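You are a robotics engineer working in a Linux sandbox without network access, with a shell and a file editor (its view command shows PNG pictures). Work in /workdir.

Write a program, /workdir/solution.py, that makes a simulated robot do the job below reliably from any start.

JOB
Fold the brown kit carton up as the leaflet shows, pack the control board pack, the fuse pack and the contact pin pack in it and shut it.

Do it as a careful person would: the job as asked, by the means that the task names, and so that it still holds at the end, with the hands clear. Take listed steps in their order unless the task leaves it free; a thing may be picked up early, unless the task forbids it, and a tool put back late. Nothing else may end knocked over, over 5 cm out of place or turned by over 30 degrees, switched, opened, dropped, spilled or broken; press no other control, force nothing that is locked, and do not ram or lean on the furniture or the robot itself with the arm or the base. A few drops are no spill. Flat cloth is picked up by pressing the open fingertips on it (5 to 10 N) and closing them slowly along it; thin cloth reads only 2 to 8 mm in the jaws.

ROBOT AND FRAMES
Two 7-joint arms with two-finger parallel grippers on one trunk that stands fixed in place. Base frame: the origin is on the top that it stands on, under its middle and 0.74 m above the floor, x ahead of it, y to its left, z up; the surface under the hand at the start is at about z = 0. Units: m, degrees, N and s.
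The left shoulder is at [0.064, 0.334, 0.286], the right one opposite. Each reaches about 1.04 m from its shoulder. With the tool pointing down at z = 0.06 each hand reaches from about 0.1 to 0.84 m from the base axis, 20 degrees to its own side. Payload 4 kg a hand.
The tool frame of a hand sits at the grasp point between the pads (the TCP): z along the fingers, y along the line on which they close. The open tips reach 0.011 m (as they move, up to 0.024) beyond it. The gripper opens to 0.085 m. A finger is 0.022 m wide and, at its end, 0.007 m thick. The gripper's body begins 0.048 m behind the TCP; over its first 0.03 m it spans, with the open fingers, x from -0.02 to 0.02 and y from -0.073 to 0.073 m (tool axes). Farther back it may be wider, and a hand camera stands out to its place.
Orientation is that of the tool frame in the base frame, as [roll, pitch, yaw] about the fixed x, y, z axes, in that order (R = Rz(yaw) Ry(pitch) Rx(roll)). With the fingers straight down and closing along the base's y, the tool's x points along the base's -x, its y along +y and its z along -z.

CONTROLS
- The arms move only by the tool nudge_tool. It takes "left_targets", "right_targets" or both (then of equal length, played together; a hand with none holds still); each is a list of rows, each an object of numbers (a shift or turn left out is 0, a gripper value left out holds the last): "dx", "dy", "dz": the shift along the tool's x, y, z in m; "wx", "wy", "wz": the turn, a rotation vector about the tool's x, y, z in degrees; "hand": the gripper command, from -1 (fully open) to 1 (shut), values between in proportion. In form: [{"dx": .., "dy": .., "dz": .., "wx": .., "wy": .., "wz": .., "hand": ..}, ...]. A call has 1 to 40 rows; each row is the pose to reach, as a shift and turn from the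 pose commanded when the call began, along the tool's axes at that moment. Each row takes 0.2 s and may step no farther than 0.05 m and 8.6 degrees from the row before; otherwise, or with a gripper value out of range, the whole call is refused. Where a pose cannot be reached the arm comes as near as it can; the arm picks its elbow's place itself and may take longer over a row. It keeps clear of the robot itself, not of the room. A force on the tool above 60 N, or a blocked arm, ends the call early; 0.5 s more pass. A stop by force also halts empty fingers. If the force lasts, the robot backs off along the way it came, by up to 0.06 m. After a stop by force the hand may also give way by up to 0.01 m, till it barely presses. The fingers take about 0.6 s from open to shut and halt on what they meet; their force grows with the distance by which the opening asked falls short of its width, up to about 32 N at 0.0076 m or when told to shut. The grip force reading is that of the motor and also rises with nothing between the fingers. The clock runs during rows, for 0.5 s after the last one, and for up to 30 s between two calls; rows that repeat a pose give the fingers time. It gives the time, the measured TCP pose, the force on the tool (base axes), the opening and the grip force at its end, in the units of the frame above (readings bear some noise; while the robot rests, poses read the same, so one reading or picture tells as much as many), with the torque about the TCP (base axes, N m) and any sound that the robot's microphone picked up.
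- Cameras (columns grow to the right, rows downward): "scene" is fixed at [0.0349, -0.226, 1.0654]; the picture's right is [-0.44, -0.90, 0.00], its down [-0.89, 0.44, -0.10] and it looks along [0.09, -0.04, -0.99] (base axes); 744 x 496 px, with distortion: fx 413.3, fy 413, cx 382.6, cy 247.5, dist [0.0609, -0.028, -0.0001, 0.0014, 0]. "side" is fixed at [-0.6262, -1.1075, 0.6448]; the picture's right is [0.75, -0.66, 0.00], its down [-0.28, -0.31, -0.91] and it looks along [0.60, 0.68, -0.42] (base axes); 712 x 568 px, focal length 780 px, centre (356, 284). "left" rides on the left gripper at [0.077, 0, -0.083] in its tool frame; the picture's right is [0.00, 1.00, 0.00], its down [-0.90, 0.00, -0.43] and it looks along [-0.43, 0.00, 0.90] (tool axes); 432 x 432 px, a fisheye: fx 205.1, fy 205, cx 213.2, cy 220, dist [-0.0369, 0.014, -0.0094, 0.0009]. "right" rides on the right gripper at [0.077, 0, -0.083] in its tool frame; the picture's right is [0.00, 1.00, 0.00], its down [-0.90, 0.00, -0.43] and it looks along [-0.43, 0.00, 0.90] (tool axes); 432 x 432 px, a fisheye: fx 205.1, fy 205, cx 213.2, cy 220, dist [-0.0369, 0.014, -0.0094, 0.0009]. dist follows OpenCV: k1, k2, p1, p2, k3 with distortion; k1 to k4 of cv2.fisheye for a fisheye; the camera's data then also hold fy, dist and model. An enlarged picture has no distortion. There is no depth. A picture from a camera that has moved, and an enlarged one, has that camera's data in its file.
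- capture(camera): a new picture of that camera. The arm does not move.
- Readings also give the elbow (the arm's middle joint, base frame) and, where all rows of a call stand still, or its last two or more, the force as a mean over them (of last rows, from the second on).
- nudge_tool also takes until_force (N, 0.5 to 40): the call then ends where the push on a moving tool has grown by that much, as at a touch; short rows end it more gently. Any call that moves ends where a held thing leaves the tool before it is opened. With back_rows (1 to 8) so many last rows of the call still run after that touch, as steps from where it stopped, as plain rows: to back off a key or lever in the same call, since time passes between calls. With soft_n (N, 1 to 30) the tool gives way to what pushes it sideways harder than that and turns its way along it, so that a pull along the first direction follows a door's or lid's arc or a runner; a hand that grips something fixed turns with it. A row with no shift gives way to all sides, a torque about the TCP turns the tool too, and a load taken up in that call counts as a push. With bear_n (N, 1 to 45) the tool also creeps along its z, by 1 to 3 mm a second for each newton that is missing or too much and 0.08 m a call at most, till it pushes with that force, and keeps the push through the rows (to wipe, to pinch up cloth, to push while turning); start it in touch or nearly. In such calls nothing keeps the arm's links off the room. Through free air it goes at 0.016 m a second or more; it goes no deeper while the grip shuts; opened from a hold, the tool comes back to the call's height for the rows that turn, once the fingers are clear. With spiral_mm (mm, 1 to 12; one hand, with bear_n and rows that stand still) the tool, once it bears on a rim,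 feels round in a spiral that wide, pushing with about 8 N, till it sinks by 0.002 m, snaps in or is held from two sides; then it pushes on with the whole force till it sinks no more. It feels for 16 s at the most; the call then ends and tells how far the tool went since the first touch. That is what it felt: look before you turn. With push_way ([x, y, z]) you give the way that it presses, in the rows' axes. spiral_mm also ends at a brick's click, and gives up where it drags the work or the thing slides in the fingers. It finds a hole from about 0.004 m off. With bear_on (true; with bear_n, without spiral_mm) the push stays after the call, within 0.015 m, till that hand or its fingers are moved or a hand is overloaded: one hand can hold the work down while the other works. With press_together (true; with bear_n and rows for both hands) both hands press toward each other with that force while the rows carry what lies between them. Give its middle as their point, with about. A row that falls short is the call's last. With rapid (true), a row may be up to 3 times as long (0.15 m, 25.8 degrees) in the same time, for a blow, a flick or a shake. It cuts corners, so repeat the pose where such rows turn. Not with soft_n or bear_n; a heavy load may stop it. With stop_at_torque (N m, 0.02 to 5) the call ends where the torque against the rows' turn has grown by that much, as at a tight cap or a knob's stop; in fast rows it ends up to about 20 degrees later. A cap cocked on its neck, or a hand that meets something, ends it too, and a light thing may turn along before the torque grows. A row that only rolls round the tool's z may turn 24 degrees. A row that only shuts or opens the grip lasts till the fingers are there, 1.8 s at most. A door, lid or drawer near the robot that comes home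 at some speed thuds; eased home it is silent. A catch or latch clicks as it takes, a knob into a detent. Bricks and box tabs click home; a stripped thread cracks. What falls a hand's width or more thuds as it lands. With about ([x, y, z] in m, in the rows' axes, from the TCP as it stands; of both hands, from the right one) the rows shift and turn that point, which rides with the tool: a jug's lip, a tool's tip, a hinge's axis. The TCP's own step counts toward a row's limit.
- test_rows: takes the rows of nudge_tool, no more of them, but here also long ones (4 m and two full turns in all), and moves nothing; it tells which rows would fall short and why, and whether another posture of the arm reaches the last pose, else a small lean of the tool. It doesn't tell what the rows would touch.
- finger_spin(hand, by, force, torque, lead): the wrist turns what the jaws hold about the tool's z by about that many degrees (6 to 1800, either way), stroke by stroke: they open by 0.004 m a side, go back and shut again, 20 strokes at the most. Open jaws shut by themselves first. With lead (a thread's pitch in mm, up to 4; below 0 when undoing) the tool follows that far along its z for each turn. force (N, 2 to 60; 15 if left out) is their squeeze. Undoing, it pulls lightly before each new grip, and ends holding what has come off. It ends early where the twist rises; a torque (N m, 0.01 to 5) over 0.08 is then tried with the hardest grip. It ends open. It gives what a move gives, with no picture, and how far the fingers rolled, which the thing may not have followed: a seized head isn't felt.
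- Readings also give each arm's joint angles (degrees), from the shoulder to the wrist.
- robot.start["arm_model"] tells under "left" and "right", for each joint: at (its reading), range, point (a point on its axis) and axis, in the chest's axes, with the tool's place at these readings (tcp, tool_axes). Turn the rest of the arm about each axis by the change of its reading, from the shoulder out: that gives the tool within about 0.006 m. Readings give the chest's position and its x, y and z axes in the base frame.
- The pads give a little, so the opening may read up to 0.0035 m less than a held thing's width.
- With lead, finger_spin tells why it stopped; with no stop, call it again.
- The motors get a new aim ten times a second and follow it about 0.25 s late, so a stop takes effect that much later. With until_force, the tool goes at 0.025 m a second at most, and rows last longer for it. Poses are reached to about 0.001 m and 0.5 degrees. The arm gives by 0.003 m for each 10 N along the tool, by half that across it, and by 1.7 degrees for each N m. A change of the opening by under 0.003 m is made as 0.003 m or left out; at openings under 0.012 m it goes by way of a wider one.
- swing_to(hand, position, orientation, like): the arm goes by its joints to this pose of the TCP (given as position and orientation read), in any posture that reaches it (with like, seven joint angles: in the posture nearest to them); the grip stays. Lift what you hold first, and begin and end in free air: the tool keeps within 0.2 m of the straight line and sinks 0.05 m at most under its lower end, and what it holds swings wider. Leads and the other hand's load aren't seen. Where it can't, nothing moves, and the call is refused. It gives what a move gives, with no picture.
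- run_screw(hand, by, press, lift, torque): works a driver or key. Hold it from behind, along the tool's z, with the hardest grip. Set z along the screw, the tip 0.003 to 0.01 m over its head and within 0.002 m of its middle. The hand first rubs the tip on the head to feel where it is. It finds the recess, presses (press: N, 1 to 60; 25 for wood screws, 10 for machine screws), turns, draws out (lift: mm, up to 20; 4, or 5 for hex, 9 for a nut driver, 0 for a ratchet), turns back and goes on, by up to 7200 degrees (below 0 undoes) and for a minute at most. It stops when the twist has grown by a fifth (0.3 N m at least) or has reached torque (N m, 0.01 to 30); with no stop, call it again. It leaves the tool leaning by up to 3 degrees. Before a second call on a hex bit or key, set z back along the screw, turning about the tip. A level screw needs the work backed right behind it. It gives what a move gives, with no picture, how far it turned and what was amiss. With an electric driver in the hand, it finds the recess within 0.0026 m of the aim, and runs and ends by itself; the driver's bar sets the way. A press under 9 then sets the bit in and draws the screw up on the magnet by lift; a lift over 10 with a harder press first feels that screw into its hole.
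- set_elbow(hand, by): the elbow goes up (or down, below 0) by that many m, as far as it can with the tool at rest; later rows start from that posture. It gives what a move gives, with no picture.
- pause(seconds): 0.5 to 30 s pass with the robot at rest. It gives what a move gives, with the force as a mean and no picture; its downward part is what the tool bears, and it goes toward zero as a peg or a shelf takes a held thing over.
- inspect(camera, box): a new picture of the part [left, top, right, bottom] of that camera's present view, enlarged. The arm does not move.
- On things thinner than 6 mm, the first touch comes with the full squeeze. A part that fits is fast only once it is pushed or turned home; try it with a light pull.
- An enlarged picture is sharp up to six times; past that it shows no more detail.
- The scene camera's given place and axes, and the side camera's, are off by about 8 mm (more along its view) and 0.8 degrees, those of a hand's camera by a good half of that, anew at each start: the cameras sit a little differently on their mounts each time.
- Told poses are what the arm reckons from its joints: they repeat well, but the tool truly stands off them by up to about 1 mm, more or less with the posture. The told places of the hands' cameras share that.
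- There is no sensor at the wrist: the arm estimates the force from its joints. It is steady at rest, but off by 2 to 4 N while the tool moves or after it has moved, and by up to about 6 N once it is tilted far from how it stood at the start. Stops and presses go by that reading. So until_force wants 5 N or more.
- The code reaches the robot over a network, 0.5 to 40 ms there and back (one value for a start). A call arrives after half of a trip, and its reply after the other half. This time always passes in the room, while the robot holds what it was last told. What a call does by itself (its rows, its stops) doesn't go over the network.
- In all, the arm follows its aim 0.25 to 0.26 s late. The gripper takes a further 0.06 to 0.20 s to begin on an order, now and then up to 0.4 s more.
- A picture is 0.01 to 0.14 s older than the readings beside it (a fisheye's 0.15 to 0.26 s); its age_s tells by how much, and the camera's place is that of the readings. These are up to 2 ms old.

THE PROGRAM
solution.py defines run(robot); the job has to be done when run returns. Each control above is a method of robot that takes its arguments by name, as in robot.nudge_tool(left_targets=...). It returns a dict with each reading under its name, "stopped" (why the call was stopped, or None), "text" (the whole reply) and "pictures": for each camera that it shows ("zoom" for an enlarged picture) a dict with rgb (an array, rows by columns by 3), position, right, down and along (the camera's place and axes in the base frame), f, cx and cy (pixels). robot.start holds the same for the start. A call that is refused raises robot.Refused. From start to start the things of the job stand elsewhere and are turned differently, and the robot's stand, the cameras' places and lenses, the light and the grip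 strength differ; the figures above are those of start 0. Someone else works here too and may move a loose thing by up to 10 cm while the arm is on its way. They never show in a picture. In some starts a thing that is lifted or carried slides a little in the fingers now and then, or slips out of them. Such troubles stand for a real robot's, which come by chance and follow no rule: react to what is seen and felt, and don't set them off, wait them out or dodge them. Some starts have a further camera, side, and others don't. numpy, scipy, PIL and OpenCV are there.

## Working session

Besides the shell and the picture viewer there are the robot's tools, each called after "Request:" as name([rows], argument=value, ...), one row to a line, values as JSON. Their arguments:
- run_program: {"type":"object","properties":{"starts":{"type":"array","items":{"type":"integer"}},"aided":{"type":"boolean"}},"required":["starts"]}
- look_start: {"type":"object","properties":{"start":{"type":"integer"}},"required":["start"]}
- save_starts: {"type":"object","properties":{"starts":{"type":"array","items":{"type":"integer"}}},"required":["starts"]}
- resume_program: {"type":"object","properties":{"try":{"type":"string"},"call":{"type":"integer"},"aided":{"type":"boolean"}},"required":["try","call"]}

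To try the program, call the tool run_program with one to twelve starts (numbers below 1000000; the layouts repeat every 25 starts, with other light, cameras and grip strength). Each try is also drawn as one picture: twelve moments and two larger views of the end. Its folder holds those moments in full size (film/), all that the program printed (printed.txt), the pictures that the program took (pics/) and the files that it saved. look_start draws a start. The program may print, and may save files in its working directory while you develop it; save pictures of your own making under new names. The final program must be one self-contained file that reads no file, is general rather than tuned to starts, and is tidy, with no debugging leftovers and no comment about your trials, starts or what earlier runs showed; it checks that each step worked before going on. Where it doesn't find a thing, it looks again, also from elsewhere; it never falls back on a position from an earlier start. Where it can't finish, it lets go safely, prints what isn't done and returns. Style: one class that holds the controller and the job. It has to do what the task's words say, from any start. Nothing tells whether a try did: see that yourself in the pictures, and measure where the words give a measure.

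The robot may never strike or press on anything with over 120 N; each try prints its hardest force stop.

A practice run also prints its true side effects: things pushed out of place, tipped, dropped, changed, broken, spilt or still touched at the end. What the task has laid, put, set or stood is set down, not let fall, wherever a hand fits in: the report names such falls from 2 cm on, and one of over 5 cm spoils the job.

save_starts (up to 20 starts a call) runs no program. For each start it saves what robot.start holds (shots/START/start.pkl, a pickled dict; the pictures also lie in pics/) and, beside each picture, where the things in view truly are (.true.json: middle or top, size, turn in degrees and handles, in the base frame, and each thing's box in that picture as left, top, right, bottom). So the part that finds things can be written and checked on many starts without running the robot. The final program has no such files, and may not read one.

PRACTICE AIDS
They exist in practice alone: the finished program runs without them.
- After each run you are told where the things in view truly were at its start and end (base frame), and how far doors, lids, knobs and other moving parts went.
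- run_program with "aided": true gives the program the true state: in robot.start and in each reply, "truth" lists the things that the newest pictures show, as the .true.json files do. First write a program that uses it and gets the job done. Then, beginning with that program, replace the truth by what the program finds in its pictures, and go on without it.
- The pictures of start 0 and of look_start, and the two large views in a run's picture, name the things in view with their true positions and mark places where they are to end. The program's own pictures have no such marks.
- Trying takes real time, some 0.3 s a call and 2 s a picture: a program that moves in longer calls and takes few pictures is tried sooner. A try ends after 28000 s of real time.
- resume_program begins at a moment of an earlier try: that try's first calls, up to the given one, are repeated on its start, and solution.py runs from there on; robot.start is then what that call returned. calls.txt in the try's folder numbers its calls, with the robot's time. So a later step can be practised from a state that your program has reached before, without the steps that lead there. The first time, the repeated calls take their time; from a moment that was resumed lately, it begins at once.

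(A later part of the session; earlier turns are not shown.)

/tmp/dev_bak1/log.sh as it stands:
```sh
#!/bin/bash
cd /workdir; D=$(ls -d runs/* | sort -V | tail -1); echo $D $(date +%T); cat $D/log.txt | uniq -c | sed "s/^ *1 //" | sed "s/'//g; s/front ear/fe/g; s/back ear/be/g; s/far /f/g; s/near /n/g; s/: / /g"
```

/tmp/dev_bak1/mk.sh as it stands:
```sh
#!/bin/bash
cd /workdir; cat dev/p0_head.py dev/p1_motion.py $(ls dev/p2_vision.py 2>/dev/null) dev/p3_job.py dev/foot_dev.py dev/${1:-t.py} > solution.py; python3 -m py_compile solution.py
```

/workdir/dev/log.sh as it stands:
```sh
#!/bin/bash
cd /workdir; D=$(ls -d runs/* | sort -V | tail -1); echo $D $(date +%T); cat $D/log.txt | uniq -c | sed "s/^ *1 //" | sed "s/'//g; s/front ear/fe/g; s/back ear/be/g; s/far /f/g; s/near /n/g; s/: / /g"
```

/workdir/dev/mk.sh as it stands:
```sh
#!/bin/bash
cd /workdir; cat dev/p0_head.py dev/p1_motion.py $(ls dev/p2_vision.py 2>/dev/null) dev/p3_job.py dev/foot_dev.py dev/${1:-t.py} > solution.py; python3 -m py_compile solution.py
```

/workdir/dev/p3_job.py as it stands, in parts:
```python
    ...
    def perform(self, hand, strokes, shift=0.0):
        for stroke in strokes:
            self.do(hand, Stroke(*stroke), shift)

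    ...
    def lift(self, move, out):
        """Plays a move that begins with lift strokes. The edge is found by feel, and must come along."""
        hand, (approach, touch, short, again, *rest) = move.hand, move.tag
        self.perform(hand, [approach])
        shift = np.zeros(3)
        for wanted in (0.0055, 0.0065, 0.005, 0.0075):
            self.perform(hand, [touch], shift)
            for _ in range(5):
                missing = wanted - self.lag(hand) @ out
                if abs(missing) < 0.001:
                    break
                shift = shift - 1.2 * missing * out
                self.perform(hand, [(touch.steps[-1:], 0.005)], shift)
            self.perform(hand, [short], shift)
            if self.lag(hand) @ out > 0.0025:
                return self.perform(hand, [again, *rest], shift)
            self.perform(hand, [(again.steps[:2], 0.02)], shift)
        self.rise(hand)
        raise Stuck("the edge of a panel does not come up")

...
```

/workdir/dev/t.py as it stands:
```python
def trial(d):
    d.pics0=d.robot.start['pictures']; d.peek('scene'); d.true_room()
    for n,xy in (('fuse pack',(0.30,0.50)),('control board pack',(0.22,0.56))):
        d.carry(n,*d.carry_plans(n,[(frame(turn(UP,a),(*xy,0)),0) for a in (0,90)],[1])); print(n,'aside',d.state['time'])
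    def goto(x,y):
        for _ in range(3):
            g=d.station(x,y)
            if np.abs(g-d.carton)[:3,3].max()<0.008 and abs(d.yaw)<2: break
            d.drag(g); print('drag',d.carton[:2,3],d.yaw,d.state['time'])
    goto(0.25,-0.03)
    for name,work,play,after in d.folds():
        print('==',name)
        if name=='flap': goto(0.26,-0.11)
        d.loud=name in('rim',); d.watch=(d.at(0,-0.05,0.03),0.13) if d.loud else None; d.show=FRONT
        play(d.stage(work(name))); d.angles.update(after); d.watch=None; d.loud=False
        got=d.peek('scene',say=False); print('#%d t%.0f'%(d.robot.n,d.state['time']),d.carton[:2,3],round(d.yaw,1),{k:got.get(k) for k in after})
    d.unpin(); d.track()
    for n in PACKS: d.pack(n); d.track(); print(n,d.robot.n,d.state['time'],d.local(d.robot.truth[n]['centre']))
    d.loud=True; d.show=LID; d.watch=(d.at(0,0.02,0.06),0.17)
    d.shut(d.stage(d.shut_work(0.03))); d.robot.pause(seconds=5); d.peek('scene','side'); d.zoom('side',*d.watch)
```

Request:
resume_program(try="runs/060_start5", call=44, aided=true)

```text
start 5: the program ran to its end; ended at 117 s after 44 calls; force stops 0; side effects: kit is still touched; picture: runs/061_start5/film.png
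truly, at the start (base frame, m): brown kit carton middle [0.224, -0.134, 0.002], turned -3.0 degrees; control board pack middle [0.197, 0.263, 0.01], turned 39.0 degrees; brown kit carton inside top [0.224, -0.132, 0.003], turned -3.0 degrees; fuse pack middle [0.318, 0.268, 0.009], turned -61.0 degrees; contact pin pack middle [0.278, -0.442, 0.009], turned 5.0 degrees; brown kit carton right lid wing middle [0.34, 0.059, 0.002], turned to 0.0 degrees (shut 90.0, open 0.0); brown kit carton right back ear middle [0.344, -0.04, 0.002], turned to 0.0 degrees (shut 90.0, open 0.0); brown kit carton right front ear middle [0.333, -0.243, 0.002], turned to -0.0 degrees (shut 90.0, open 0.0); brown kit carton right side middle [0.339, -0.14, 0.002], turned to 0.0 degrees (shut 90.0, open 0.0); brown kit carton lid middle [0.234, 0.062, 0.002], turned to 0.0 degrees (shut 90.0, open 0.0); brown kit carton back wall middle [0.229, -0.034, 0.002], turned to -0.0 degrees (shut 90.0, open 0.0); brown kit carton lid flap middle [0.239, 0.153, 0.002], turned to 0.0 degrees (shut 90.0, open 0.0); brown kit carton inner wall middle [0.215, -0.289, 0.002], turned to 0.0 degrees (shut 90.0, open 0.0); brown kit carton wall top middle [0.217, -0.262, 0.002], turned to -0.0 degrees (shut 90.0, open 0.0); brown kit carton front wall middle [0.218, -0.235, 0.002], turned to -0.0 degrees (shut 90.0, open 0.0); brown kit carton left lid wing middle [0.129, 0.071, 0.002], turned to 0.0 degrees (shut 90.0, open 0.0)
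truly, at the end (base frame, m): brown kit carton middle [0.246, -0.033, 0.002], turned -2.0 degrees; control board pack middle [0.22, 0.559, 0.01], turned 90.0 degrees; brown kit carton inside top [0.246, -0.031, 0.003], turned -2.0 degrees; fuse pack middle [0.3, 0.5, 0.009], turned 0.0 degrees; contact pin pack middle [0.278, -0.442, 0.009], turned 5.0 degrees; brown kit carton left side middle [0.13, -0.029, 0.002], turned to 0.4 degrees (shut 90.0, open 0.0); brown kit carton left back ear middle [0.133, 0.071, 0.002], turned to 0.3 degrees (shut 90.0, open 0.0); brown kit carton back wall middle [0.249, 0.068, 0.002], turned to 0.2 degrees (shut 90.0, open 0.0); brown kit carton right side middle [0.361, -0.036, 0.002], turned to 0.0 degrees (shut 90.0, open 0.0); brown kit carton right front ear middle [0.358, -0.139, 0.002], turned to -0.0 degrees (shut 90.0, open 0.0); brown kit carton left front ear middle [0.127, -0.132, 0.002], turned to -0.0 degrees (shut 90.0, open 0.0); brown kit carton front wall middle [0.243, -0.133, 0.002], turned to 0.1 degrees (shut 90.0, open 0.0); brown kit carton left lid wing middle [0.146, 0.17, 0.002], turned to 1.2 degrees (shut 90.0, open 0.0); brown kit carton lid middle [0.252, 0.163, 0.002], turned to -0.1 degrees (shut 90.0, open 0.0); brown kit carton wall top middle [0.242, -0.161, 0.002], turned to 0.0 degrees (shut 90.0, open 0.0); brown kit carton right back ear middle [0.364, 0.064, 0.002], turned to 0.2 degrees (shut 90.0, open 0.0)
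truly, parts that move: brown kit carton right lid wing turns from 90 (shut) to 0 (open) degrees: 0 at the start, 0 to 0.6 on the way, 0.6 at the end; brown kit carton right back ear turns from 90 (shut) to 0 (open) degrees: 0 at the start, 0 to 0.3 on the way, 0.2 at the end; brown kit carton right front ear turns from 90 (shut) to 0 (open) degrees: -0 at the start, -0 to -0 on the way, -0 at the end; brown kit carton right side turns from 90 (shut) to 0 (open) degrees: 0 at the start, 0 to 0.9 on the way, 0 at the end; brown kit carton lid turns from 90 (shut) to 0 (open) degrees: 0 at the start, -0.1 to 0 on the way, -0.1 at the end; brown kit carton back wall turns from 90 (shut) to 0 (open) degrees: -0 at the start, -0 to 0.2 on the way, 0.2 at the end; brown kit carton lid flap turns from 90 (shut) to 0 (open) degrees: 0 at the start, 0 to 0 on the way, -0 at the end; brown kit carton inner wall turns from 90 (shut) to 0 (open) degrees: 0 at the start, 0 to 0 on the way, 0 at the end
```

```bash
cd /workdir; dev/log.sh | cut -c1-170 | tail -50
```

```text
runs/061_start5 13:57:43
#4 t77 TRUE [ 0.2476 -0.033 ] -0.6 {nwing 1.2}
[159.9 -45.1  90.1] [-53.4  44.9   2.8]
#5 stage left [0.07, 0.0, -1.0, 0.0, -1.0, -0.0] pin (right, (-0.06, 0.045, 0.014)) [0.28, 0.0, -0.96, 1.0, -0.0, 0.0] 2s/0s
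  #6 t80 l tip [158.9 -45.3  12.5] lag [-0.6 -0.4  0.2] F [0. 1. 0.] w 0.0 
      {fside 0.3}
  #8 t81 l tip [154.1 -44.4   0.5] lag [11.1  0.7  0.2] F [16. -4. -0.] w 0.0 
      {fside 0.3}
  #10 t82 l tip [154.3 -44.5   0.4] lag [4.8 0.6 0.1] F [ 8. -3.  0.] w 0.0 
      {fside 0.3}
  #12 t84 l tip [142.8 -45.4  20.6] lag [-0.9 -0.3 -0.1] F [ 0. -0.  0.] w 0.0 
      {fside 0.3}
  #15 t89 l tip [166.  -44.8   8.7] lag [-0.1  0.2  0.4] F [-1. -0. -0.] w 0.0 
      {fside 0.3}
  #17 t90 l tip [154.2 -44.9   0.4] lag [4.8 0.2 0.1] F [ 7. -1. -2.] w 0.0 
      {fside 0.3}
  #19 t91 l tip [154.2 -44.9   0.4] lag [6.7 0.2 0.1] F [ 9. -1.  0.] w 0.0 
      {fside 0.3}
  #21 t93 l tip [141.4 -44.7  21.1] lag [-0.2  0.4  0.4] F [ 0. -1. -0.] w 0.0 
      {fside 0.0}
  #24 t98 l tip [163.6 -44.5   8.4] lag [-0.5  0.5  0.1] F [ 1. -1.  0.] w 0.0 
      {fside 0.0}
  #26 t100 l tip [154.3 -44.8   0.8] lag [6.8 0.3 0.5] F [ 9. -2.  0.] w 0.0 
      {fside 0.0}
  #28 t100 l tip [154.3 -44.8   0.8] lag [4.7 0.3 0.5] F [ 7. -1.  0.] w 0.0 
      {fside 0.0}
  #30 t102 l tip [143.4 -45.1  20.7] lag [-0.4 -0.1  0. ] F [ 1. -1.  0.] w 0.0 
      {fside 0.9}
  #33 t107 l tip [165.7 -45.    8.3] lag [-0.6  0.   0. ] F [-0. -0.  1.] w 0.0 
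      {fside 0.9}
  #35 t108 l tip [154.1 -44.8   0.6] lag [4.5 0.3 0.3] F [ 7. -2.  1.] w 0.0 
      {fside 0.9}
  #37 t109 l tip [154.1 -44.7   0.7] lag [7.9 0.4 0.4] F [13. -4.  1.] w 0.0 
      {fside 0.9}
  #39 t111 l tip [139.9 -44.6  21.1] lag [-0.4  0.5  0.4] F [ 1.  1. -0.] w 0.0 
      {fside 0.0}
  #42 t116 l tip [162.3 -45.    8.4] lag [-0.4  0.   0.1] F [ 0. -1.  1.] w 0.0 
      {fside 0.0}
  #44 t117 l tip [162.1 -44.8  89.6] lag [-0.7  0.2 -0.4] F [-1. -1.  0.] w 0.0 
STUCK the edge of a panel does not come up
```

```bash
cd /workdir; python3 - <<'E'
import re
s=open('dev/p3_job.py').read()
s=s.replace("""        for wanted in (0.0055, 0.0065, 0.005, 0.0075):
            self.perform(hand, [touch], shift)
""","""        for wanted, height in ((0.0055, 0), (0.006, 0.0013), (0.0065, 0.0005), (0.005, 0.002), (0.0075, -0.0005)):
            shift = np.array([*shift[:2], height])
            self.perform(hand, [touch], shift)
""")
open('dev/p3_job.py','w').write(s)
E
sed -i 's/goto(0.25,-0.03)/goto(0.235,-0.07)/; s/goto(0.26,-0.11)/goto(0.25,-0.11)/' dev/t.py; dev/mk.sh; cat /tmp/m_free.txt | tail -n +22
```

```text
far back ear    y= [-0.2, -0.16, -0.12, -0.08, -0.04, 0, 0.04]
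  0.16   4.1l  2.6r  1.8r  1.2r  1.1r  1.3r  1.2r
  0.19   2.6r  2.2r  1.8r  1.2r  1.1r  1.2l  1.3r
  0.22   1.8l  2.0r  1.8r  1.5l  1.2r  1.1l  1.0l
  0.25   1.3l  1.4l  1.3l  1.1l  1.1l  0.9l  0.8l
  0.28   1.2l  1.1l  1.0l  1.1l  0.9l  0.7l  0.7l
  1.1s each
near front ear    y= [-0.2, -0.16, -0.12, -0.08, -0.04, 0, 0.04]
  0.16    .     .     .    2.6l  2.0l  2.5l   .  
  0.19    .     .     .    2.5l  2.1l  2.5l  4.7l
  0.22    .     .    6.0l  2.6l  2.1l  2.3l  3.5r
  0.25    .    6.4l  3.8l  3.0l  2.0l  1.9l  1.9r
  0.28    .    5.1l  3.5l  2.5l  2.1l  1.9r  1.7r
  0.8s each
near back ear    y= [-0.2, -0.16, -0.12, -0.08, -0.04, 0, 0.04]
  0.16   5.8l  8.5l   .     .     .    2.7r  2.0r
  0.19   3.8l  5.9l   .     .    4.9r  2.6r  2.2r
  0.22   1.8l  3.4l  4.9l  5.5l  3.5l  2.4r  2.2r
  0.25   1.3l  1.7l  2.7l  2.9l  1.9l  1.8r  1.9r
  0.28   1.2l  1.1l  1.6l  1.7l  1.6l  1.9r  1.9r
  0.8s each
inner    y= [-0.2, -0.16, -0.12, -0.08, -0.04, 0, 0.04]
  0.16    .     .     .    3.3l  2.3l  2.0l  2.1l
  0.19   6.1l   .    3.4l  2.4l  2.2l  2.1l  2.1r
  0.22   3.0l  2.3l  2.2l  2.1l  2.3l  1.9r  1.6r
  0.25   3.4l  2.3l  2.3l  2.4l  1.9r  1.5r  1.4r
  0.28   3.5l  2.5l  2.4l  1.9r  1.5r  1.1r  0.9r
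  0.8s each
front    y= [-0.2, -0.16, -0.12, -0.08, -0.04, 0, 0.04]
  0.16    .     .     .    3.6l  2.5l  2.3l  2.2r
  0.19   5.0l  4.8l  3.4l  2.3l  2.2l  2.2r  1.8r
  0.22   2.7l  2.2l  2.0l  1.9l  2.3r  1.8r  1.7r
  0.25   2.6l  2.3l  2.2l  2.1l  1.8r  1.5r  1.3r
  0.28   3.2l  2.3l  2.2r  1.7r  1.4r  1.1r  1.1r
  0.6s each
rim    y= [-0.2, -0.16, -0.12, -0.08, -0.04, 0, 0.04]
  0.16    .     .    3.1l  2.4l  2.5l  2.2r  2.5r
  0.19   3.8l  2.9l  2.4l  2.0l  1.8l  1.7r  1.6r
  0.22   3.4l  2.3l  1.8l  1.7l  1.7r  1.3r  1.4r
  0.25   3.1r  1.9l  1.8l  1.7r  1.3r  1.1r  1.2r
  0.28   2.3r  1.9l  1.7r  1.2r  1.0r  1.1r  1.1r
  0.5s each
flap    y= [-0.2, -0.16, -0.12, -0.08, -0.04, 0, 0.04]
  0.16   2.2r  2.0r  2.1r  2.3r  3.9r   .     .  
  0.19   1.7l  1.8l  2.1r  2.3r  2.3r  4.2r   .  
  0.22   1.2l  1.4l  1.7l  2.4r  2.2r  3.0r  2.9r
  0.25   1.0l  1.2l  1.5l  1.9l  2.3r  2.5r  3.2r
  0.28   0.8l  0.9l  1.0l  1.5l  2.1l  2.6r  3.1r
  0.6s each
near wing    y= [-0.2, -0.16, -0.12, -0.08, -0.04, 0, 0.04]
  0.16    .     .     .    1.6r  1.6r   .     .  
  0.19    .    9.9r  3.8r  1.5r  1.6r   .     .  
  0.22    .    3.4r  1.9r  1.5r  1.6r  9.7r   .  
  0.25    .    3.0l  1.5r  1.6r  1.6r  3.8r  9.8r
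  0.28   3.2l  2.4l  1.5r  1.5r  1.6r  2.8r   .  
  0.6s each
far wing    y= [-0.2, -0.16, -0.12, -0.08, -0.04, 0, 0.04]
  0.16   4.2l  3.2l  4.4l  3.1r  3.0r  3.1r  4.9r
  0.19   3.0l  3.5l  4.0l  3.0r  3.5r  3.0r  5.5r
  0.22   2.4r  3.9l  3.6r  2.4r  2.2r  3.1r   .  
  0.25   2.1r  2.4r  2.4r  2.4r  2.2r  3.1r  4.0l
  0.28   2.3r  2.0r  2.0r  2.1r  2.2r  2.5l  2.7l
  0.6s each
back    y= [-0.2, -0.16, -0.12, -0.08, -0.04, 0, 0.04]
  0.16   6.6l   .     .     .     .    5.8l   .  
  0.19   3.3l  3.6l  4.4l   .     .     .    5.0l
  0.22   3.0l  2.7l  3.2l  2.2l  3.7l   .    4.1l
  0.25   5.6l  1.9l  1.5l  2.7l  3.5l  3.4l  3.3l
  0.28   1.8l  1.3l  1.3l  1.7l  1.7l  1.7l  1.6l
  0.4s each
shut0    y= [-0.2, -0.16, -0.12, -0.08, -0.04, 0, 0.04]
  0.16    .     .     .     .     .     .     .  
  0.19   3.7l  4.8l   .     .     .     .     .  
  0.22   2.6l  3.3l  3.8l  4.4l  4.5l  4.2l  4.2l
  0.25   1.4l  2.3l  2.9l  3.1l  3.2l  3.1l  3.1l
  0.28   0.9l  1.1l  1.7l  2.0l  2.1l  1.9l  1.9l
  0.2s each
shut40    y= [-0.2, -0.16, -0.12, -0.08, -0.04, 0, 0.04]
  0.16   3.6l  4.5l   .     .     .     .     .  
  0.19   2.6l  3.3l  3.7l  4.2l  4.2l  4.1l  4.1l
  0.22   1.5l  2.1l  2.9l  3.2l  3.2l  3.1l  3.3l
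  0.25   1.2l  1.3l  1.7l  1.9l  2.0l  1.9l  1.9l
  0.28   0.9l  1.2l  1.4l  1.4l  1.5l  1.5l  1.5l
  0.2s each
```

Request:
run_program(starts=[5,30,55], aided=true)

```text
start 5: the program ran to its end; ended at 438 s after 261 calls; force stops 0; side effects: kit lid is still touched; picture: runs/062_start5/film.png
truly, at the start (base frame, m): brown kit carton middle [0.224, -0.134, 0.002], turned -3.0 degrees; control board pack middle [0.197, 0.263, 0.01], turned 39.0 degrees; brown kit carton inside top [0.224, -0.132, 0.003], turned -3.0 degrees; fuse pack middle [0.318, 0.268, 0.009], turned -61.0 degrees; contact pin pack middle [0.278, -0.442, 0.009], turned 5.0 degrees; brown kit carton right lid wing middle [0.34, 0.059, 0.002], turned to 0.0 degrees (shut 90.0, open 0.0); brown kit carton right back ear middle [0.344, -0.04, 0.002], turned to 0.0 degrees (shut 90.0, open 0.0); brown kit carton right front ear middle [0.333, -0.243, 0.002], turned to -0.0 degrees (shut 90.0, open 0.0); brown kit carton right side middle [0.339, -0.14, 0.002], turned to 0.0 degrees (shut 90.0, open 0.0); brown kit carton lid middle [0.234, 0.062, 0.002], turned to 0.0 degrees (shut 90.0, open 0.0); brown kit carton back wall middle [0.229, -0.034, 0.002], turned to -0.0 degrees (shut 90.0, open 0.0); brown kit carton lid flap middle [0.239, 0.153, 0.002], turned to 0.0 degrees (shut 90.0, open 0.0); brown kit carton inner wall middle [0.215, -0.289, 0.002], turned to 0.0 degrees (shut 90.0, open 0.0); brown kit carton wall top middle [0.217, -0.262, 0.002], turned to -0.0 degrees (shut 90.0, open 0.0); brown kit carton front wall middle [0.218, -0.235, 0.002], turned to -0.0 degrees (shut 90.0, open 0.0); brown kit carton left lid wing middle [0.129, 0.071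, 0.002], turned to 0.0 degrees (shut 90.0, open 0.0)
truly, at the end (base frame, m): brown kit carton middle [0.248, -0.052, 0.008], turned 6.0 degrees; control board pack middle [0.22, 0.559, 0.01], turned 90.0 degrees; brown kit carton inside top [0.248, -0.05, 0.01], turned 6.0 degrees; fuse pack middle [0.3, 0.5, 0.009], turned 0.0 degrees; contact pin pack middle [0.278, -0.442, 0.009], turned 5.0 degrees; brown kit carton lid middle [0.228, 0.143, 0.001], turned to 0.9 degrees (shut 90.0, open 0.0); brown kit carton back wall middle [0.238, 0.048, 0.002], turned to 3.8 degrees (shut 90.0, open 0.0); brown kit carton left back ear middle [0.173, 0.019, 0.029], turned to 83.4 degrees (shut 90.0, open 0.0); brown kit carton right back ear middle [0.308, 0.033, 0.029], turned to 82.5 degrees (shut 90.0, open 0.0); brown kit carton right front ear middle [0.322, -0.119, 0.042], turned to 83.1 degrees (shut 90.0, open 0.0); brown kit carton left lid wing middle [0.123, 0.135, 0.002], turned to 0.5 degrees (shut 90.0, open 0.0); brown kit carton left front ear middle [0.179, -0.156, 0.042], turned to 29.9 degrees (shut 90.0, open 0.0); brown kit carton front wall middle [0.259, -0.151, 0.009], turned to -18.8 degrees (shut 90.0, open 0.0); brown kit carton right lid wing middle [0.332, 0.157, 0.002], turned to 0.5 degrees (shut 90.0, open 0.0); brown kit carton wall top middle [0.262, -0.178, 0.002], turned to 1.2 degrees (shut 90.0, open 0.0); brown kit carton lid flap middle [0.219, 0.233, 0.002], turned to 0.0 degrees (shut 90.0, open 0.0)
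truly, parts that move: brown kit carton right lid wing turns from 90 (shut) to 0 (open) degrees: 0 at the start, 0 to 0.5 on the way, 0.5 at the end; brown kit carton right back ear turns from 90 (shut) to 0 (open) degrees: 0 at the start, -33.9 to 144.3 on the way, 82.5 at the end; brown kit carton right front ear turns from 90 (shut) to 0 (open) degrees: -0 at the start, -34 to 144 on the way, 83.1 at the end; brown kit carton right side turns from 90 (shut) to 0 (open) degrees: 0 at the start, 0 to 148.2 on the way, 82.6 at the end; brown kit carton lid turns from 90 (shut) to 0 (open) degrees: 0 at the start, -0.3 to 21.9 on the way, 0.9 at the end; brown kit carton back wall turns from 90 (shut) to 0 (open) degrees: -0 at the start, -0.6 to 42.9 on the way, 3.8 at the end; brown kit carton lid flap turns from 90 (shut) to 0 (open) degrees: 0 at the start, 0 to 0 on the way, 0 at the end; brown kit carton inner wall turns from 90 (shut) to 0 (open) degrees: 0 at the start, -9.1 to 72.8 on the way, 37.9 at the end

start 30: the program ran to its end; ended at 765 s after 412 calls; force stops 0; side effects: kit lid is still touched; picture: runs/062_start30/film.png
truly, at the start (base frame, m): brown kit carton middle [0.224, -0.134, 0.002], turned -3.0 degrees; control board pack middle [0.197, 0.263, 0.01], turned 39.0 degrees; brown kit carton inside top [0.224, -0.132, 0.003], turned -3.0 degrees; fuse pack middle [0.318, 0.268, 0.009], turned -61.0 degrees; contact pin pack middle [0.278, -0.442, 0.009], turned 5.0 degrees; brown kit carton right lid wing middle [0.34, 0.059, 0.002], turned to 0.0 degrees (shut 90.0, open 0.0); brown kit carton right back ear middle [0.344, -0.04, 0.002], turned to 0.0 degrees (shut 90.0, open 0.0); brown kit carton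 right front ear middle [0.333, -0.243, 0.002], turned to -0.0 degrees (shut 90.0, open 0.0); brown kit carton lid middle [0.234, 0.062, 0.002], turned to 0.0 degrees (shut 90.0, open 0.0); brown kit carton lid flap middle [0.239, 0.153, 0.002], turned to 0.0 degrees (shut 90.0, open 0.0); brown kit carton right side middle [0.339, -0.14, 0.002], turned to 0.0 degrees (shut 90.0, open 0.0); brown kit carton inner wall middle [0.215, -0.289, 0.002], turned to 0.0 degrees (shut 90.0, open 0.0); brown kit carton wall top middle [0.217, -0.262, 0.002], turned to -0.0 degrees (shut 90.0, open 0.0); brown kit carton back wall middle [0.229, -0.034, 0.002], turned to -0.0 degrees (shut 90.0, open 0.0); brown kit carton front wall middle [0.218, -0.235, 0.002], turned to -0.0 degrees (shut 90.0, open 0.0); brown kit carton left lid wing middle [0.129, 0.071, 0.002], turned to 0.0 degrees (shut 90.0, open 0.0)
truly, at the end (base frame, m): brown kit carton middle [0.254, -0.111, 0.002], turned 3.0 degrees; control board pack middle [0.22, -0.119, 0.013], turned 93.0 degrees; fuse pack middle [0.285, -0.072, 0.012], turned 3.0 degrees; contact pin pack middle [0.292, -0.132, 0.012], turned 93.0 degrees; brown kit carton lid middle [0.252, -0.077, 0.098], turned to 58.9 degrees (shut 90.0, open 0.0); brown kit carton lid flap middle [0.256, -0.148, 0.148], turned to 37.8 degrees (shut 90.0, open 0.0); brown kit carton right lid wing middle [0.341, -0.087, 0.086], turned to 86.6 degrees (shut 90.0, open 0.0); brown kit carton wall top middle [0.258, -0.185, 0.05], turned to 80.8 degrees (shut 90.0, open 0.0); brown kit carton back wall middle [0.25, -0.03, 0.025], turned to 77.8 degrees (shut 90.0, open 0.0); brown kit carton left lid wing middle [0.165, -0.096, 0.086], turned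 to 87.0 degrees (shut 90.0, open 0.0); brown kit carton front wall middle [0.258, -0.188, 0.026], turned to 89.5 degrees (shut 90.0, open 0.0); brown kit carton right back ear middle [0.315, -0.034, 0.026], turned to 88.6 degrees (shut 90.0, open 0.0); brown kit carton inner wall middle [0.258, -0.181, 0.027], turned to 98.2 degrees (shut 90.0, open 0.0); brown kit carton right side middle [0.346, -0.106, 0.026], turned to 89.0 degrees (shut 90.0, open 0.0); brown kit carton left back ear middle [0.185, -0.041, 0.026], turned to 88.6 degrees (shut 90.0, open 0.0); brown kit carton left side middle [0.162, -0.116, 0.026], turned to 89.0 degrees (shut 90.0, open 0.0)
truly, parts that move: brown kit carton right lid wing turns from 90 (shut) to 0 (open) degrees: 0 at the start, 0 to 147.4 on the way, 86.6 at the end; brown kit carton right back ear turns from 90 (shut) to 0 (open) degrees: 0 at the start, -39.2 to 145 on the way, 88.6 at the end; brown kit carton right front ear turns from 90 (shut) to 0 (open) degrees: -0 at the start, -39.3 to 144.6 on the way, 89.6 at the end; brown kit carton lid turns from 90 (shut) to 0 (open) degrees: 0 at the start, -0.5 to 86.8 on the way, 58.9 at the end; brown kit carton lid flap turns from 90 (shut) to 0 (open) degrees: 0 at the start, 0 to 87.3 on the way, 37.8 at the end; brown kit carton right side turns from 90 (shut) to 0 (open) degrees: 0 at the start, 0 to 149.5 on the way, 89 at the end; brown kit carton inner wall turns from 90 (shut) to 0 (open) degrees: 0 at the start, 0 to 114.8 on the way, 98.2 at the end; brown kit carton wall top turns from 90 (shut) to 0 (open) degrees: -0 at the start, -0 to 81.3 on the way, 80.8 at the end

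start 55: the program ran to its end; ended at 174 s after 95 calls; force stops 0; side effects: kit is still touched; picture: runs/062_start55/film.png
truly, at the start (base frame, m): brown kit carton middle [0.224, -0.134, 0.002], turned -3.0 degrees; control board pack middle [0.197, 0.263, 0.01], turned 39.0 degrees; brown kit carton inside top [0.224, -0.132, 0.003], turned -3.0 degrees; fuse pack middle [0.318, 0.268, 0.009], turned -61.0 degrees; contact pin pack middle [0.278, -0.442, 0.009], turned 5.0 degrees; brown kit carton right front ear middle [0.333, -0.243, 0.002], turned to -0.0 degrees (shut 90.0, open 0.0); brown kit carton right side middle [0.339, -0.14, 0.002], turned to 0.0 degrees (shut 90.0, open 0.0); brown kit carton inner wall middle [0.215, -0.289, 0.002], turned to 0.0 degrees (shut 90.0, open 0.0); brown kit carton wall top middle [0.217, -0.262, 0.002], turned to -0.0 degrees (shut 90.0, open 0.0); brown kit carton front wall middle [0.218, -0.235, 0.002], turned to -0.0 degrees (shut 90.0, open 0.0); brown kit carton right lid wing middle [0.34, 0.059, 0.002], turned to 0.0 degrees (shut 90.0, open 0.0); brown kit carton right back ear middle [0.344, -0.04, 0.002], turned to 0.0 degrees (shut 90.0, open 0.0); brown kit carton lid middle [0.234, 0.062, 0.002], turned to 0.0 degrees (shut 90.0, open 0.0); brown kit carton lid flap middle [0.239, 0.153, 0.002], turned to 0.0 degrees (shut 90.0, open 0.0); brown kit carton back wall middle [0.229, -0.034, 0.002], turned to -0.0 degrees (shut 90.0, open 0.0)
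truly, at the end (base frame, m): brown kit carton middle [0.244, -0.073, 0.002], turned 3.0 degrees; control board pack middle [0.22, 0.559, 0.01], turned 90.0 degrees; brown kit carton inside top [0.243, -0.071, 0.003], turned 3.0 degrees; fuse pack middle [0.3, 0.5, 0.009], turned 0.0 degrees; contact pin pack middle [0.278, -0.442, 0.009], turned 5.0 degrees; brown kit carton right side middle [0.337, -0.068, 0.026], turned to 86.1 degrees (shut 90.0, open 0.0); brown kit carton right back ear middle [0.338, 0.032, 0.025], turned to -13.9 degrees (shut 90.0, open 0.0); brown kit carton back wall middle [0.238, 0.028, 0.002], turned to 0.3 degrees (shut 90.0, open 0.0); brown kit carton left side middle [0.128, -0.079, 0.003], turned to 2.8 degrees (shut 90.0, open 0.0); brown kit carton left front ear middle [0.134, -0.181, 0.003], turned to -0.0 degrees (shut 90.0, open 0.0); brown kit carton right front ear middle [0.349, -0.169, 0.025], turned to -13.9 degrees (shut 90.0, open 0.0); brown kit carton lid middle [0.233, 0.123, 0.002], turned to -0.3 degrees (shut 90.0, open 0.0); brown kit carton front wall middle [0.249, -0.173, 0.002], turned to 0.1 degrees (shut 90.0, open 0.0); brown kit carton right lid wing middle [0.338, 0.132, 0.002], turned to 0.5 degrees (shut 90.0, open 0.0); brown kit carton left back ear middle [0.123, 0.021, 0.003], turned to 0.2 degrees (shut 90.0, open 0.0); brown kit carton wall top middle [0.251, -0.201, 0.002], turned to -0.0 degrees (shut 90.0, open 0.0)
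truly, parts that move: brown kit carton right front ear turns from 90 (shut) to 0 (open) degrees: -0 at the start, -31.6 to -0 on the way, -13.9 at the end; brown kit carton right side turns from 90 (shut) to 0 (open) degrees: 0 at the start, 0 to 147.7 on the way, 86.1 at the end; brown kit carton inner wall turns from 90 (shut) to 0 (open) degrees: 0 at the start, 0 to 0 on the way, -0 at the end; brown kit carton wall top turns from 90 (shut) to 0 (open) degrees: -0 at the start, -0 to -0 on the way, -0 at the end; brown kit carton front wall turns from 90 (shut) to 0 (open) degrees: -0 at the start, -0 to 0.1 on the way, 0.1 at the end; brown kit carton right lid wing turns from 90 (shut) to 0 (open) degrees: 0 at the start, 0 to 0.5 on the way, 0.5 at the end; brown kit carton right back ear turns from 90 (shut) to 0 (open) degrees: 0 at the start, -31.5 to 0.2 on the way, -13.9 at the end; brown kit carton lid turns from 90 (shut) to 0 (open) degrees: 0 at the start, -0.3 to 0 on the way, -0.3 at the end
```

```bash
cd /workdir; for s in 5 30 55; do echo "--- $s"; cat runs/062_start$s/log.txt | sed "s/'//g; s/front ear/fe/g; s/back ear/be/g; s/far /f/g; s/near /n/g; s/: / /g; s/np.float64//g" | grep -v '^==' | cut -c1-150 | tail -$((s==5?90:25)); done
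```

```text
--- 5
#1 t0 TRUE [ 0.2236 -0.1342] -3.1 {}
fuse pack aside 22.6
control board pack aside 42.7
drag [ 0.2318 -0.0776] -1.6574431252263713 56.8
#39 stage left [0.07, 0.0, -1.0, 0.0, -1.0, -0.0] pin (right, ((-0.06), 0.045, 0.014)) [0.19, -0.19, -0.96, 1.0, 0.0, 0.0] 22s/14s
#49 t98 [ 0.2306 -0.0772] -1.9 {fside 86.4, ffe -15.0, fbe -15.0}
  REFUSED swing_to right it found no way there; nothing moved
  REFUSED swing_to right it found no way there; nothing moved
  REFUSED swing_to right it found no way there; nothing moved
  REFUSED swing_to right it found no way there; nothing moved
  REFUSED swing_to right it found no way there; nothing moved
  REFUSED swing_to right it found no way there; nothing moved
#59 stage left [-0.07, 0.0, -1.0, 0.0, 1.0, 0.0] pin (right, ((0.06), 0.045, 0.014)) [-0.19, 0.19, -0.96, -0.0, -1.0, -0.0] 35s/23s
#87 t181 [ 0.2422 -0.0794] 2.9 {nside 89.2, nfe -26.5, nbe -26.4}
  REFUSED swing_to left it found no way there; nothing moved
  REFUSED swing_to left it found no way there; nothing moved
  REFUSED swing_to left it found no way there; nothing moved
  REFUSED swing_to left it found no way there; nothing moved
  REFUSED swing_to left it found no way there; nothing moved
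  REFUSED swing_to left it found no way there; nothing moved
#97 stage right [0.0, 0.0, -1.0, 0.0, -1.0, 0.0] pin (left, (0, 0.1, 0.014)) [0.0, 0.0, -1.0, -0.0, 1.0, -0.0] 15s/12s
#102 t208 [ 0.2376 -0.0818] 2.7 {ffe 83.5, fside 86.1}
#108 stage left [0.0, 0.0, -1.0, 0.0, 1.0, 0.0] pin (right, (0, -0.1, 0.014)) [-0.28, -0.0, -0.96, -0.0, -1.0, -0.0] 9s/8s
#113 t231 [ 0.2376 -0.0818] 2.7 {fbe 83.3, fside 82.7}
  REFUSED swing_to right it found no way there; nothing moved
  REFUSED swing_to right it found no way there; nothing moved
  REFUSED swing_to right it found no way there; nothing moved
  REFUSED swing_to right it found no way there; nothing moved
  REFUSED swing_to right it found no way there; nothing moved
  REFUSED swing_to right it found no way there; nothing moved
#122 stage left [0.0, -0.21, -0.98, 0.0, 1.0, -0.0] pin (right, (0, 0.1, 0.014)) [-0.28, -0.0, -0.96, -0.0, -1.0, -0.0] 22s/14s
#127 t260 [ 0.2528 -0.049 ] 5.7 {nfe 34.3, nside 89.4}
  REFUSED swing_to right it found no way there; nothing moved
  REFUSED swing_to right it found no way there; nothing moved
  REFUSED swing_to right it found no way there; nothing moved
  REFUSED swing_to right it found no way there; nothing moved
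  REFUSED swing_to right it found no way there; nothing moved
  REFUSED swing_to right it found no way there; nothing moved
#137 stage left [-0.21, 0.0, -0.98, 0.0, 1.0, 0.0] pin (right, (0, -0.1, 0.014)) [-0.28, 0.0, -0.96, -0.0, -1.0, -0.0] 21s/13s
#142 t288 [ 0.2488 -0.0576] 5.9 {nbe 84.2, nside 84.6}
  REFUSED swing_to right it found no way there; nothing moved
  REFUSED swing_to right it found no way there; nothing moved
  REFUSED swing_to right it found no way there; nothing moved
  REFUSED swing_to right it found no way there; nothing moved
  REFUSED swing_to right it found no way there; nothing moved
  REFUSED swing_to right it found no way there; nothing moved
#153 stage left [0.0, -0.24, -0.97, -1.0, -0.0, 0.0] pin (right, (0, 0.15, 0.014)) [0.5, 0.0, -0.87, 1.0, 0.0, 0.0] 23s/21s
#162 t329 [ 0.2483 -0.052 ] 5.8 {rim 0.6, inner 0.4}
#164 stage left [-0.0, -0.07, -1.0, -1.0, 0.0, 0.0] pin (right, (0, 0.15, 0.014)) [0.5, 0.0, -0.87, 1.0, 0.0, 0.0] 5s/2s
#205 t407 [ 0.2477 -0.0473] 6.0 {front -73.8}
#207 stage left [0.0, -0.07, -1.0, -0.0, -1.0, 0.0] pin (right, (0, 0.15, 0.014)) [0.5, -0.0, -0.87, 1.0, -0.0, 0.0] 12s/5s
  #208 t414 l tip [   0.3 -133.5   63.1] lag [ 0.3 -0.3 -0.4] F [-0. -1.  1.] w 0.0 
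      {front -73.7, rim 1.1, inner 38.2}
  #210 t417 l tip [  0.1 -54.6  56.3] lag [ 0.  -0.4 -0.1] F [-1. -0.  1.] w 0.0 
      {front -73.6, rim 1.1, inner 38.2}
  #212 t421 l tip [ -0.  -53.6  13.9] lag [-0.1 -0.2  0.5] F [0. 1. 2.] w 0.0 
      {front -19.0, rim 1.2, inner 38.0}
  #214 t424 l tip [  0.3 -66.    3.1] lag [0.3 2.1 7.1] F [-1.  6. 17.] w 0.0 
      {front -0.0, rim 1.2, inner 37.9}
  #216 t426 l tip [  0.3 -72.3   3.6] lag [0.3 1.6 3.6] F [-0.  4.  9.] w 0.0 
      {front -0.0, rim 1.2, inner 37.9}
  #218 t427 l tip [  0.6 -72.6   3. ] lag [ 0.6  1.4 13. ] F [-2. 11. 30.] w 0.0 
      {front 0.0, rim 1.2, inner 37.9}
  #220 t430 l tip [  0.4 -74.7   3.7] lag [0.3 1.4 3.7] F [-0.  4.  7.] w 0.0 
      {front -0.0, rim 1.2, inner 37.9}
  #222 t431 l tip [  0.4 -74.7   3.3] lag [ 0.3  1.4 13.3] F [-3. 11. 28.] w 0.0 
      {front 0.0, rim 1.2, inner 37.9}
  #224 t433 l tip [  0.5 -76.4   3.7] lag [0.5 1.5 3.7] F [1. 4. 8.] w 0.0 
      {front -0.0, rim 1.2, inner 37.9}
  #226 t435 l tip [  0.6 -76.4   3. ] lag [ 0.6  1.5 13. ] F [-1. 11. 28.] w 0.0 
      {front 0.0, rim 1.2, inner 37.9}
  #228 t436 l tip [ -0.2 -71.8  62.7] lag [-0.3  0.3  0.7] F [-0. -1.  1.] w 0.0 
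      {front -18.7, rim 1.2, inner 37.9}
  #230 t438 l tip [ -0.1 -72.1 100.3] lag [-0.2  0.1  0.3] F [-0. -0. -0.] w 0.0 
      {front -18.8, rim 1.2}
STUCK the tabs of the front wall do not click into their slots
--- 30
#291 t624 [ 0.2524 -0.1126] 1.8 {back 37.7, lid None}
fuse pack 309 655.5 [32.6 38.1 12. ]
control board pack 324 684.3 [-34.   -5.6  13. ]
contact pin pack 338 709.3 [ 36.4 -22.1  12. ]
  #343 t726 r tip [ 28.  -81.1  61.1] lag [-0.4 -0.2 -0.1] F [-2.  1.  1.] w 0.0 
  #344 t728 r tip [ 28.3 -80.9  47.4] lag [-0.1 -0.1  6. ] F [ 0. -2. 19.] w 0.0 
#345 stage left [-0.21, -0.33, -0.92, 0.0, -1.0, 0.0] pin (right, (0.03, -0.078, 0.008)) [-0.2, 0.59, -0.78, -1.0, -0.0, 0.0] 26s/18s
  #346 t729 l tip [ 18.7 308.8  39.6] lag [-0.   0.5 -0.3] F [-1.  0.  2.] w 0.0847 
      {lid -0.5, flap 49.4, fwing 86.5}
  #348 t736 l tip [16.7 20.  85.8] lag [ 0.1  0.1 -0. ] F [-0.  1.  2.] w 0.0852 
      {back 90.5, lid 64.9, flap 49.3, fwing 86.9}
  #350 t739 l tip [14.9 42.8 66.7] lag [-0.4  0.7  0.2] F [-2.  2.  1.] w 0.0852 
      {back 90.5, lid 64.0, flap 49.2, fwing 86.8}
  #352 t742 r tip [ 28.8 -75.1 116.2] lag [-0.3  0.3 -0.5] F [-1. -1. -0.] w 0.0 
      {back 90.5, lid 64.0, flap 49.2, fwing 86.8, nwing 87.0}
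  #354 t745 r tip [ 28.7 -67.1  87.7] lag [ 0.8 -2.3  1.3] F [-2. -6.  3.] w 0.0 
      {back 85.6, lid 73.1, flap 73.3, fwing 87.0}
  #356 t748 l tip [15.7 43.2 55.8] lag [-0.5  3.2  1.4] F [-2.  6.  7.] w 0.0857 
  #356 t748 r tip [ 29.7 -74.8  63.8] lag [ 0.8 -4.4  6.3] F [ -1. -10.  20.] w 0.0 
  #357 t750 r tip [  29.1 -121.2  107.7] lag [ 0.2 -0.6  0.3] F [0. 1. 1.] w 0.0 
  #358 t752 l tip [17.1 37.4 44.1] lag [-0.4 -0.3  5.2] F [-3.  3. 14.] w 0.0859 
      {back 90.5, lid 86.8, flap 22.7, fwing 87.6, nwing 87.6}
  #361 t759 l tip [ 17.6  41.9 126.3] lag [0.2 0.1 0.2] F [-1. -1. -1.] w 0.0847 
      {back 77.8, lid 58.9, flap 37.7, fwing 86.6, nwing 87.0}
#365 t759 TRUE [ 0.2539 -0.1112] 3.1 {front 89.5, rim 80.8, inner 98.2, back 77.8, lid 58.9, flap 37.8, fside 89.0, ffe 89.6, fbe 88.6, fwing 86.6, nb
--- 55
#1 t0 TRUE [ 0.2236 -0.1342] -3.1 {}
fuse pack aside 23.3
control board pack aside 42.1
drag [ 0.2306 -0.0782] -1.1473939667490871 55.5
drag [ 0.2332 -0.0718] -0.7606833185589655 62.0
#44 stage left [0.07, -0.0, -1.0, 0.0, -1.0, 0.0] pin (right, ((-0.06), 0.045, 0.014)) [0.19, -0.19, -0.96, 1.0, 0.0, 0.0] 21s/14s
#54 t103 [ 0.2324 -0.0712] -1.1 {fside 86.2, ffe -14.0, fbe -13.9}
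  REFUSED swing_to right it found no way there; nothing moved
  REFUSED swing_to right it found no way there; nothing moved
  REFUSED swing_to right it found no way there; nothing moved
  REFUSED swing_to right it found no way there; nothing moved
  REFUSED swing_to right it found no way there; nothing moved
  REFUSED swing_to right it found no way there; nothing moved
#64 stage left [-0.07, -0.0, -1.0, 0.0, 1.0, -0.0] pin (right, ((0.06), 0.045, 0.014)) [-0.19, 0.19, -0.96, -0.0, -1.0, -0.0] 36s/23s
STUCK the edge of a panel does not come up
```

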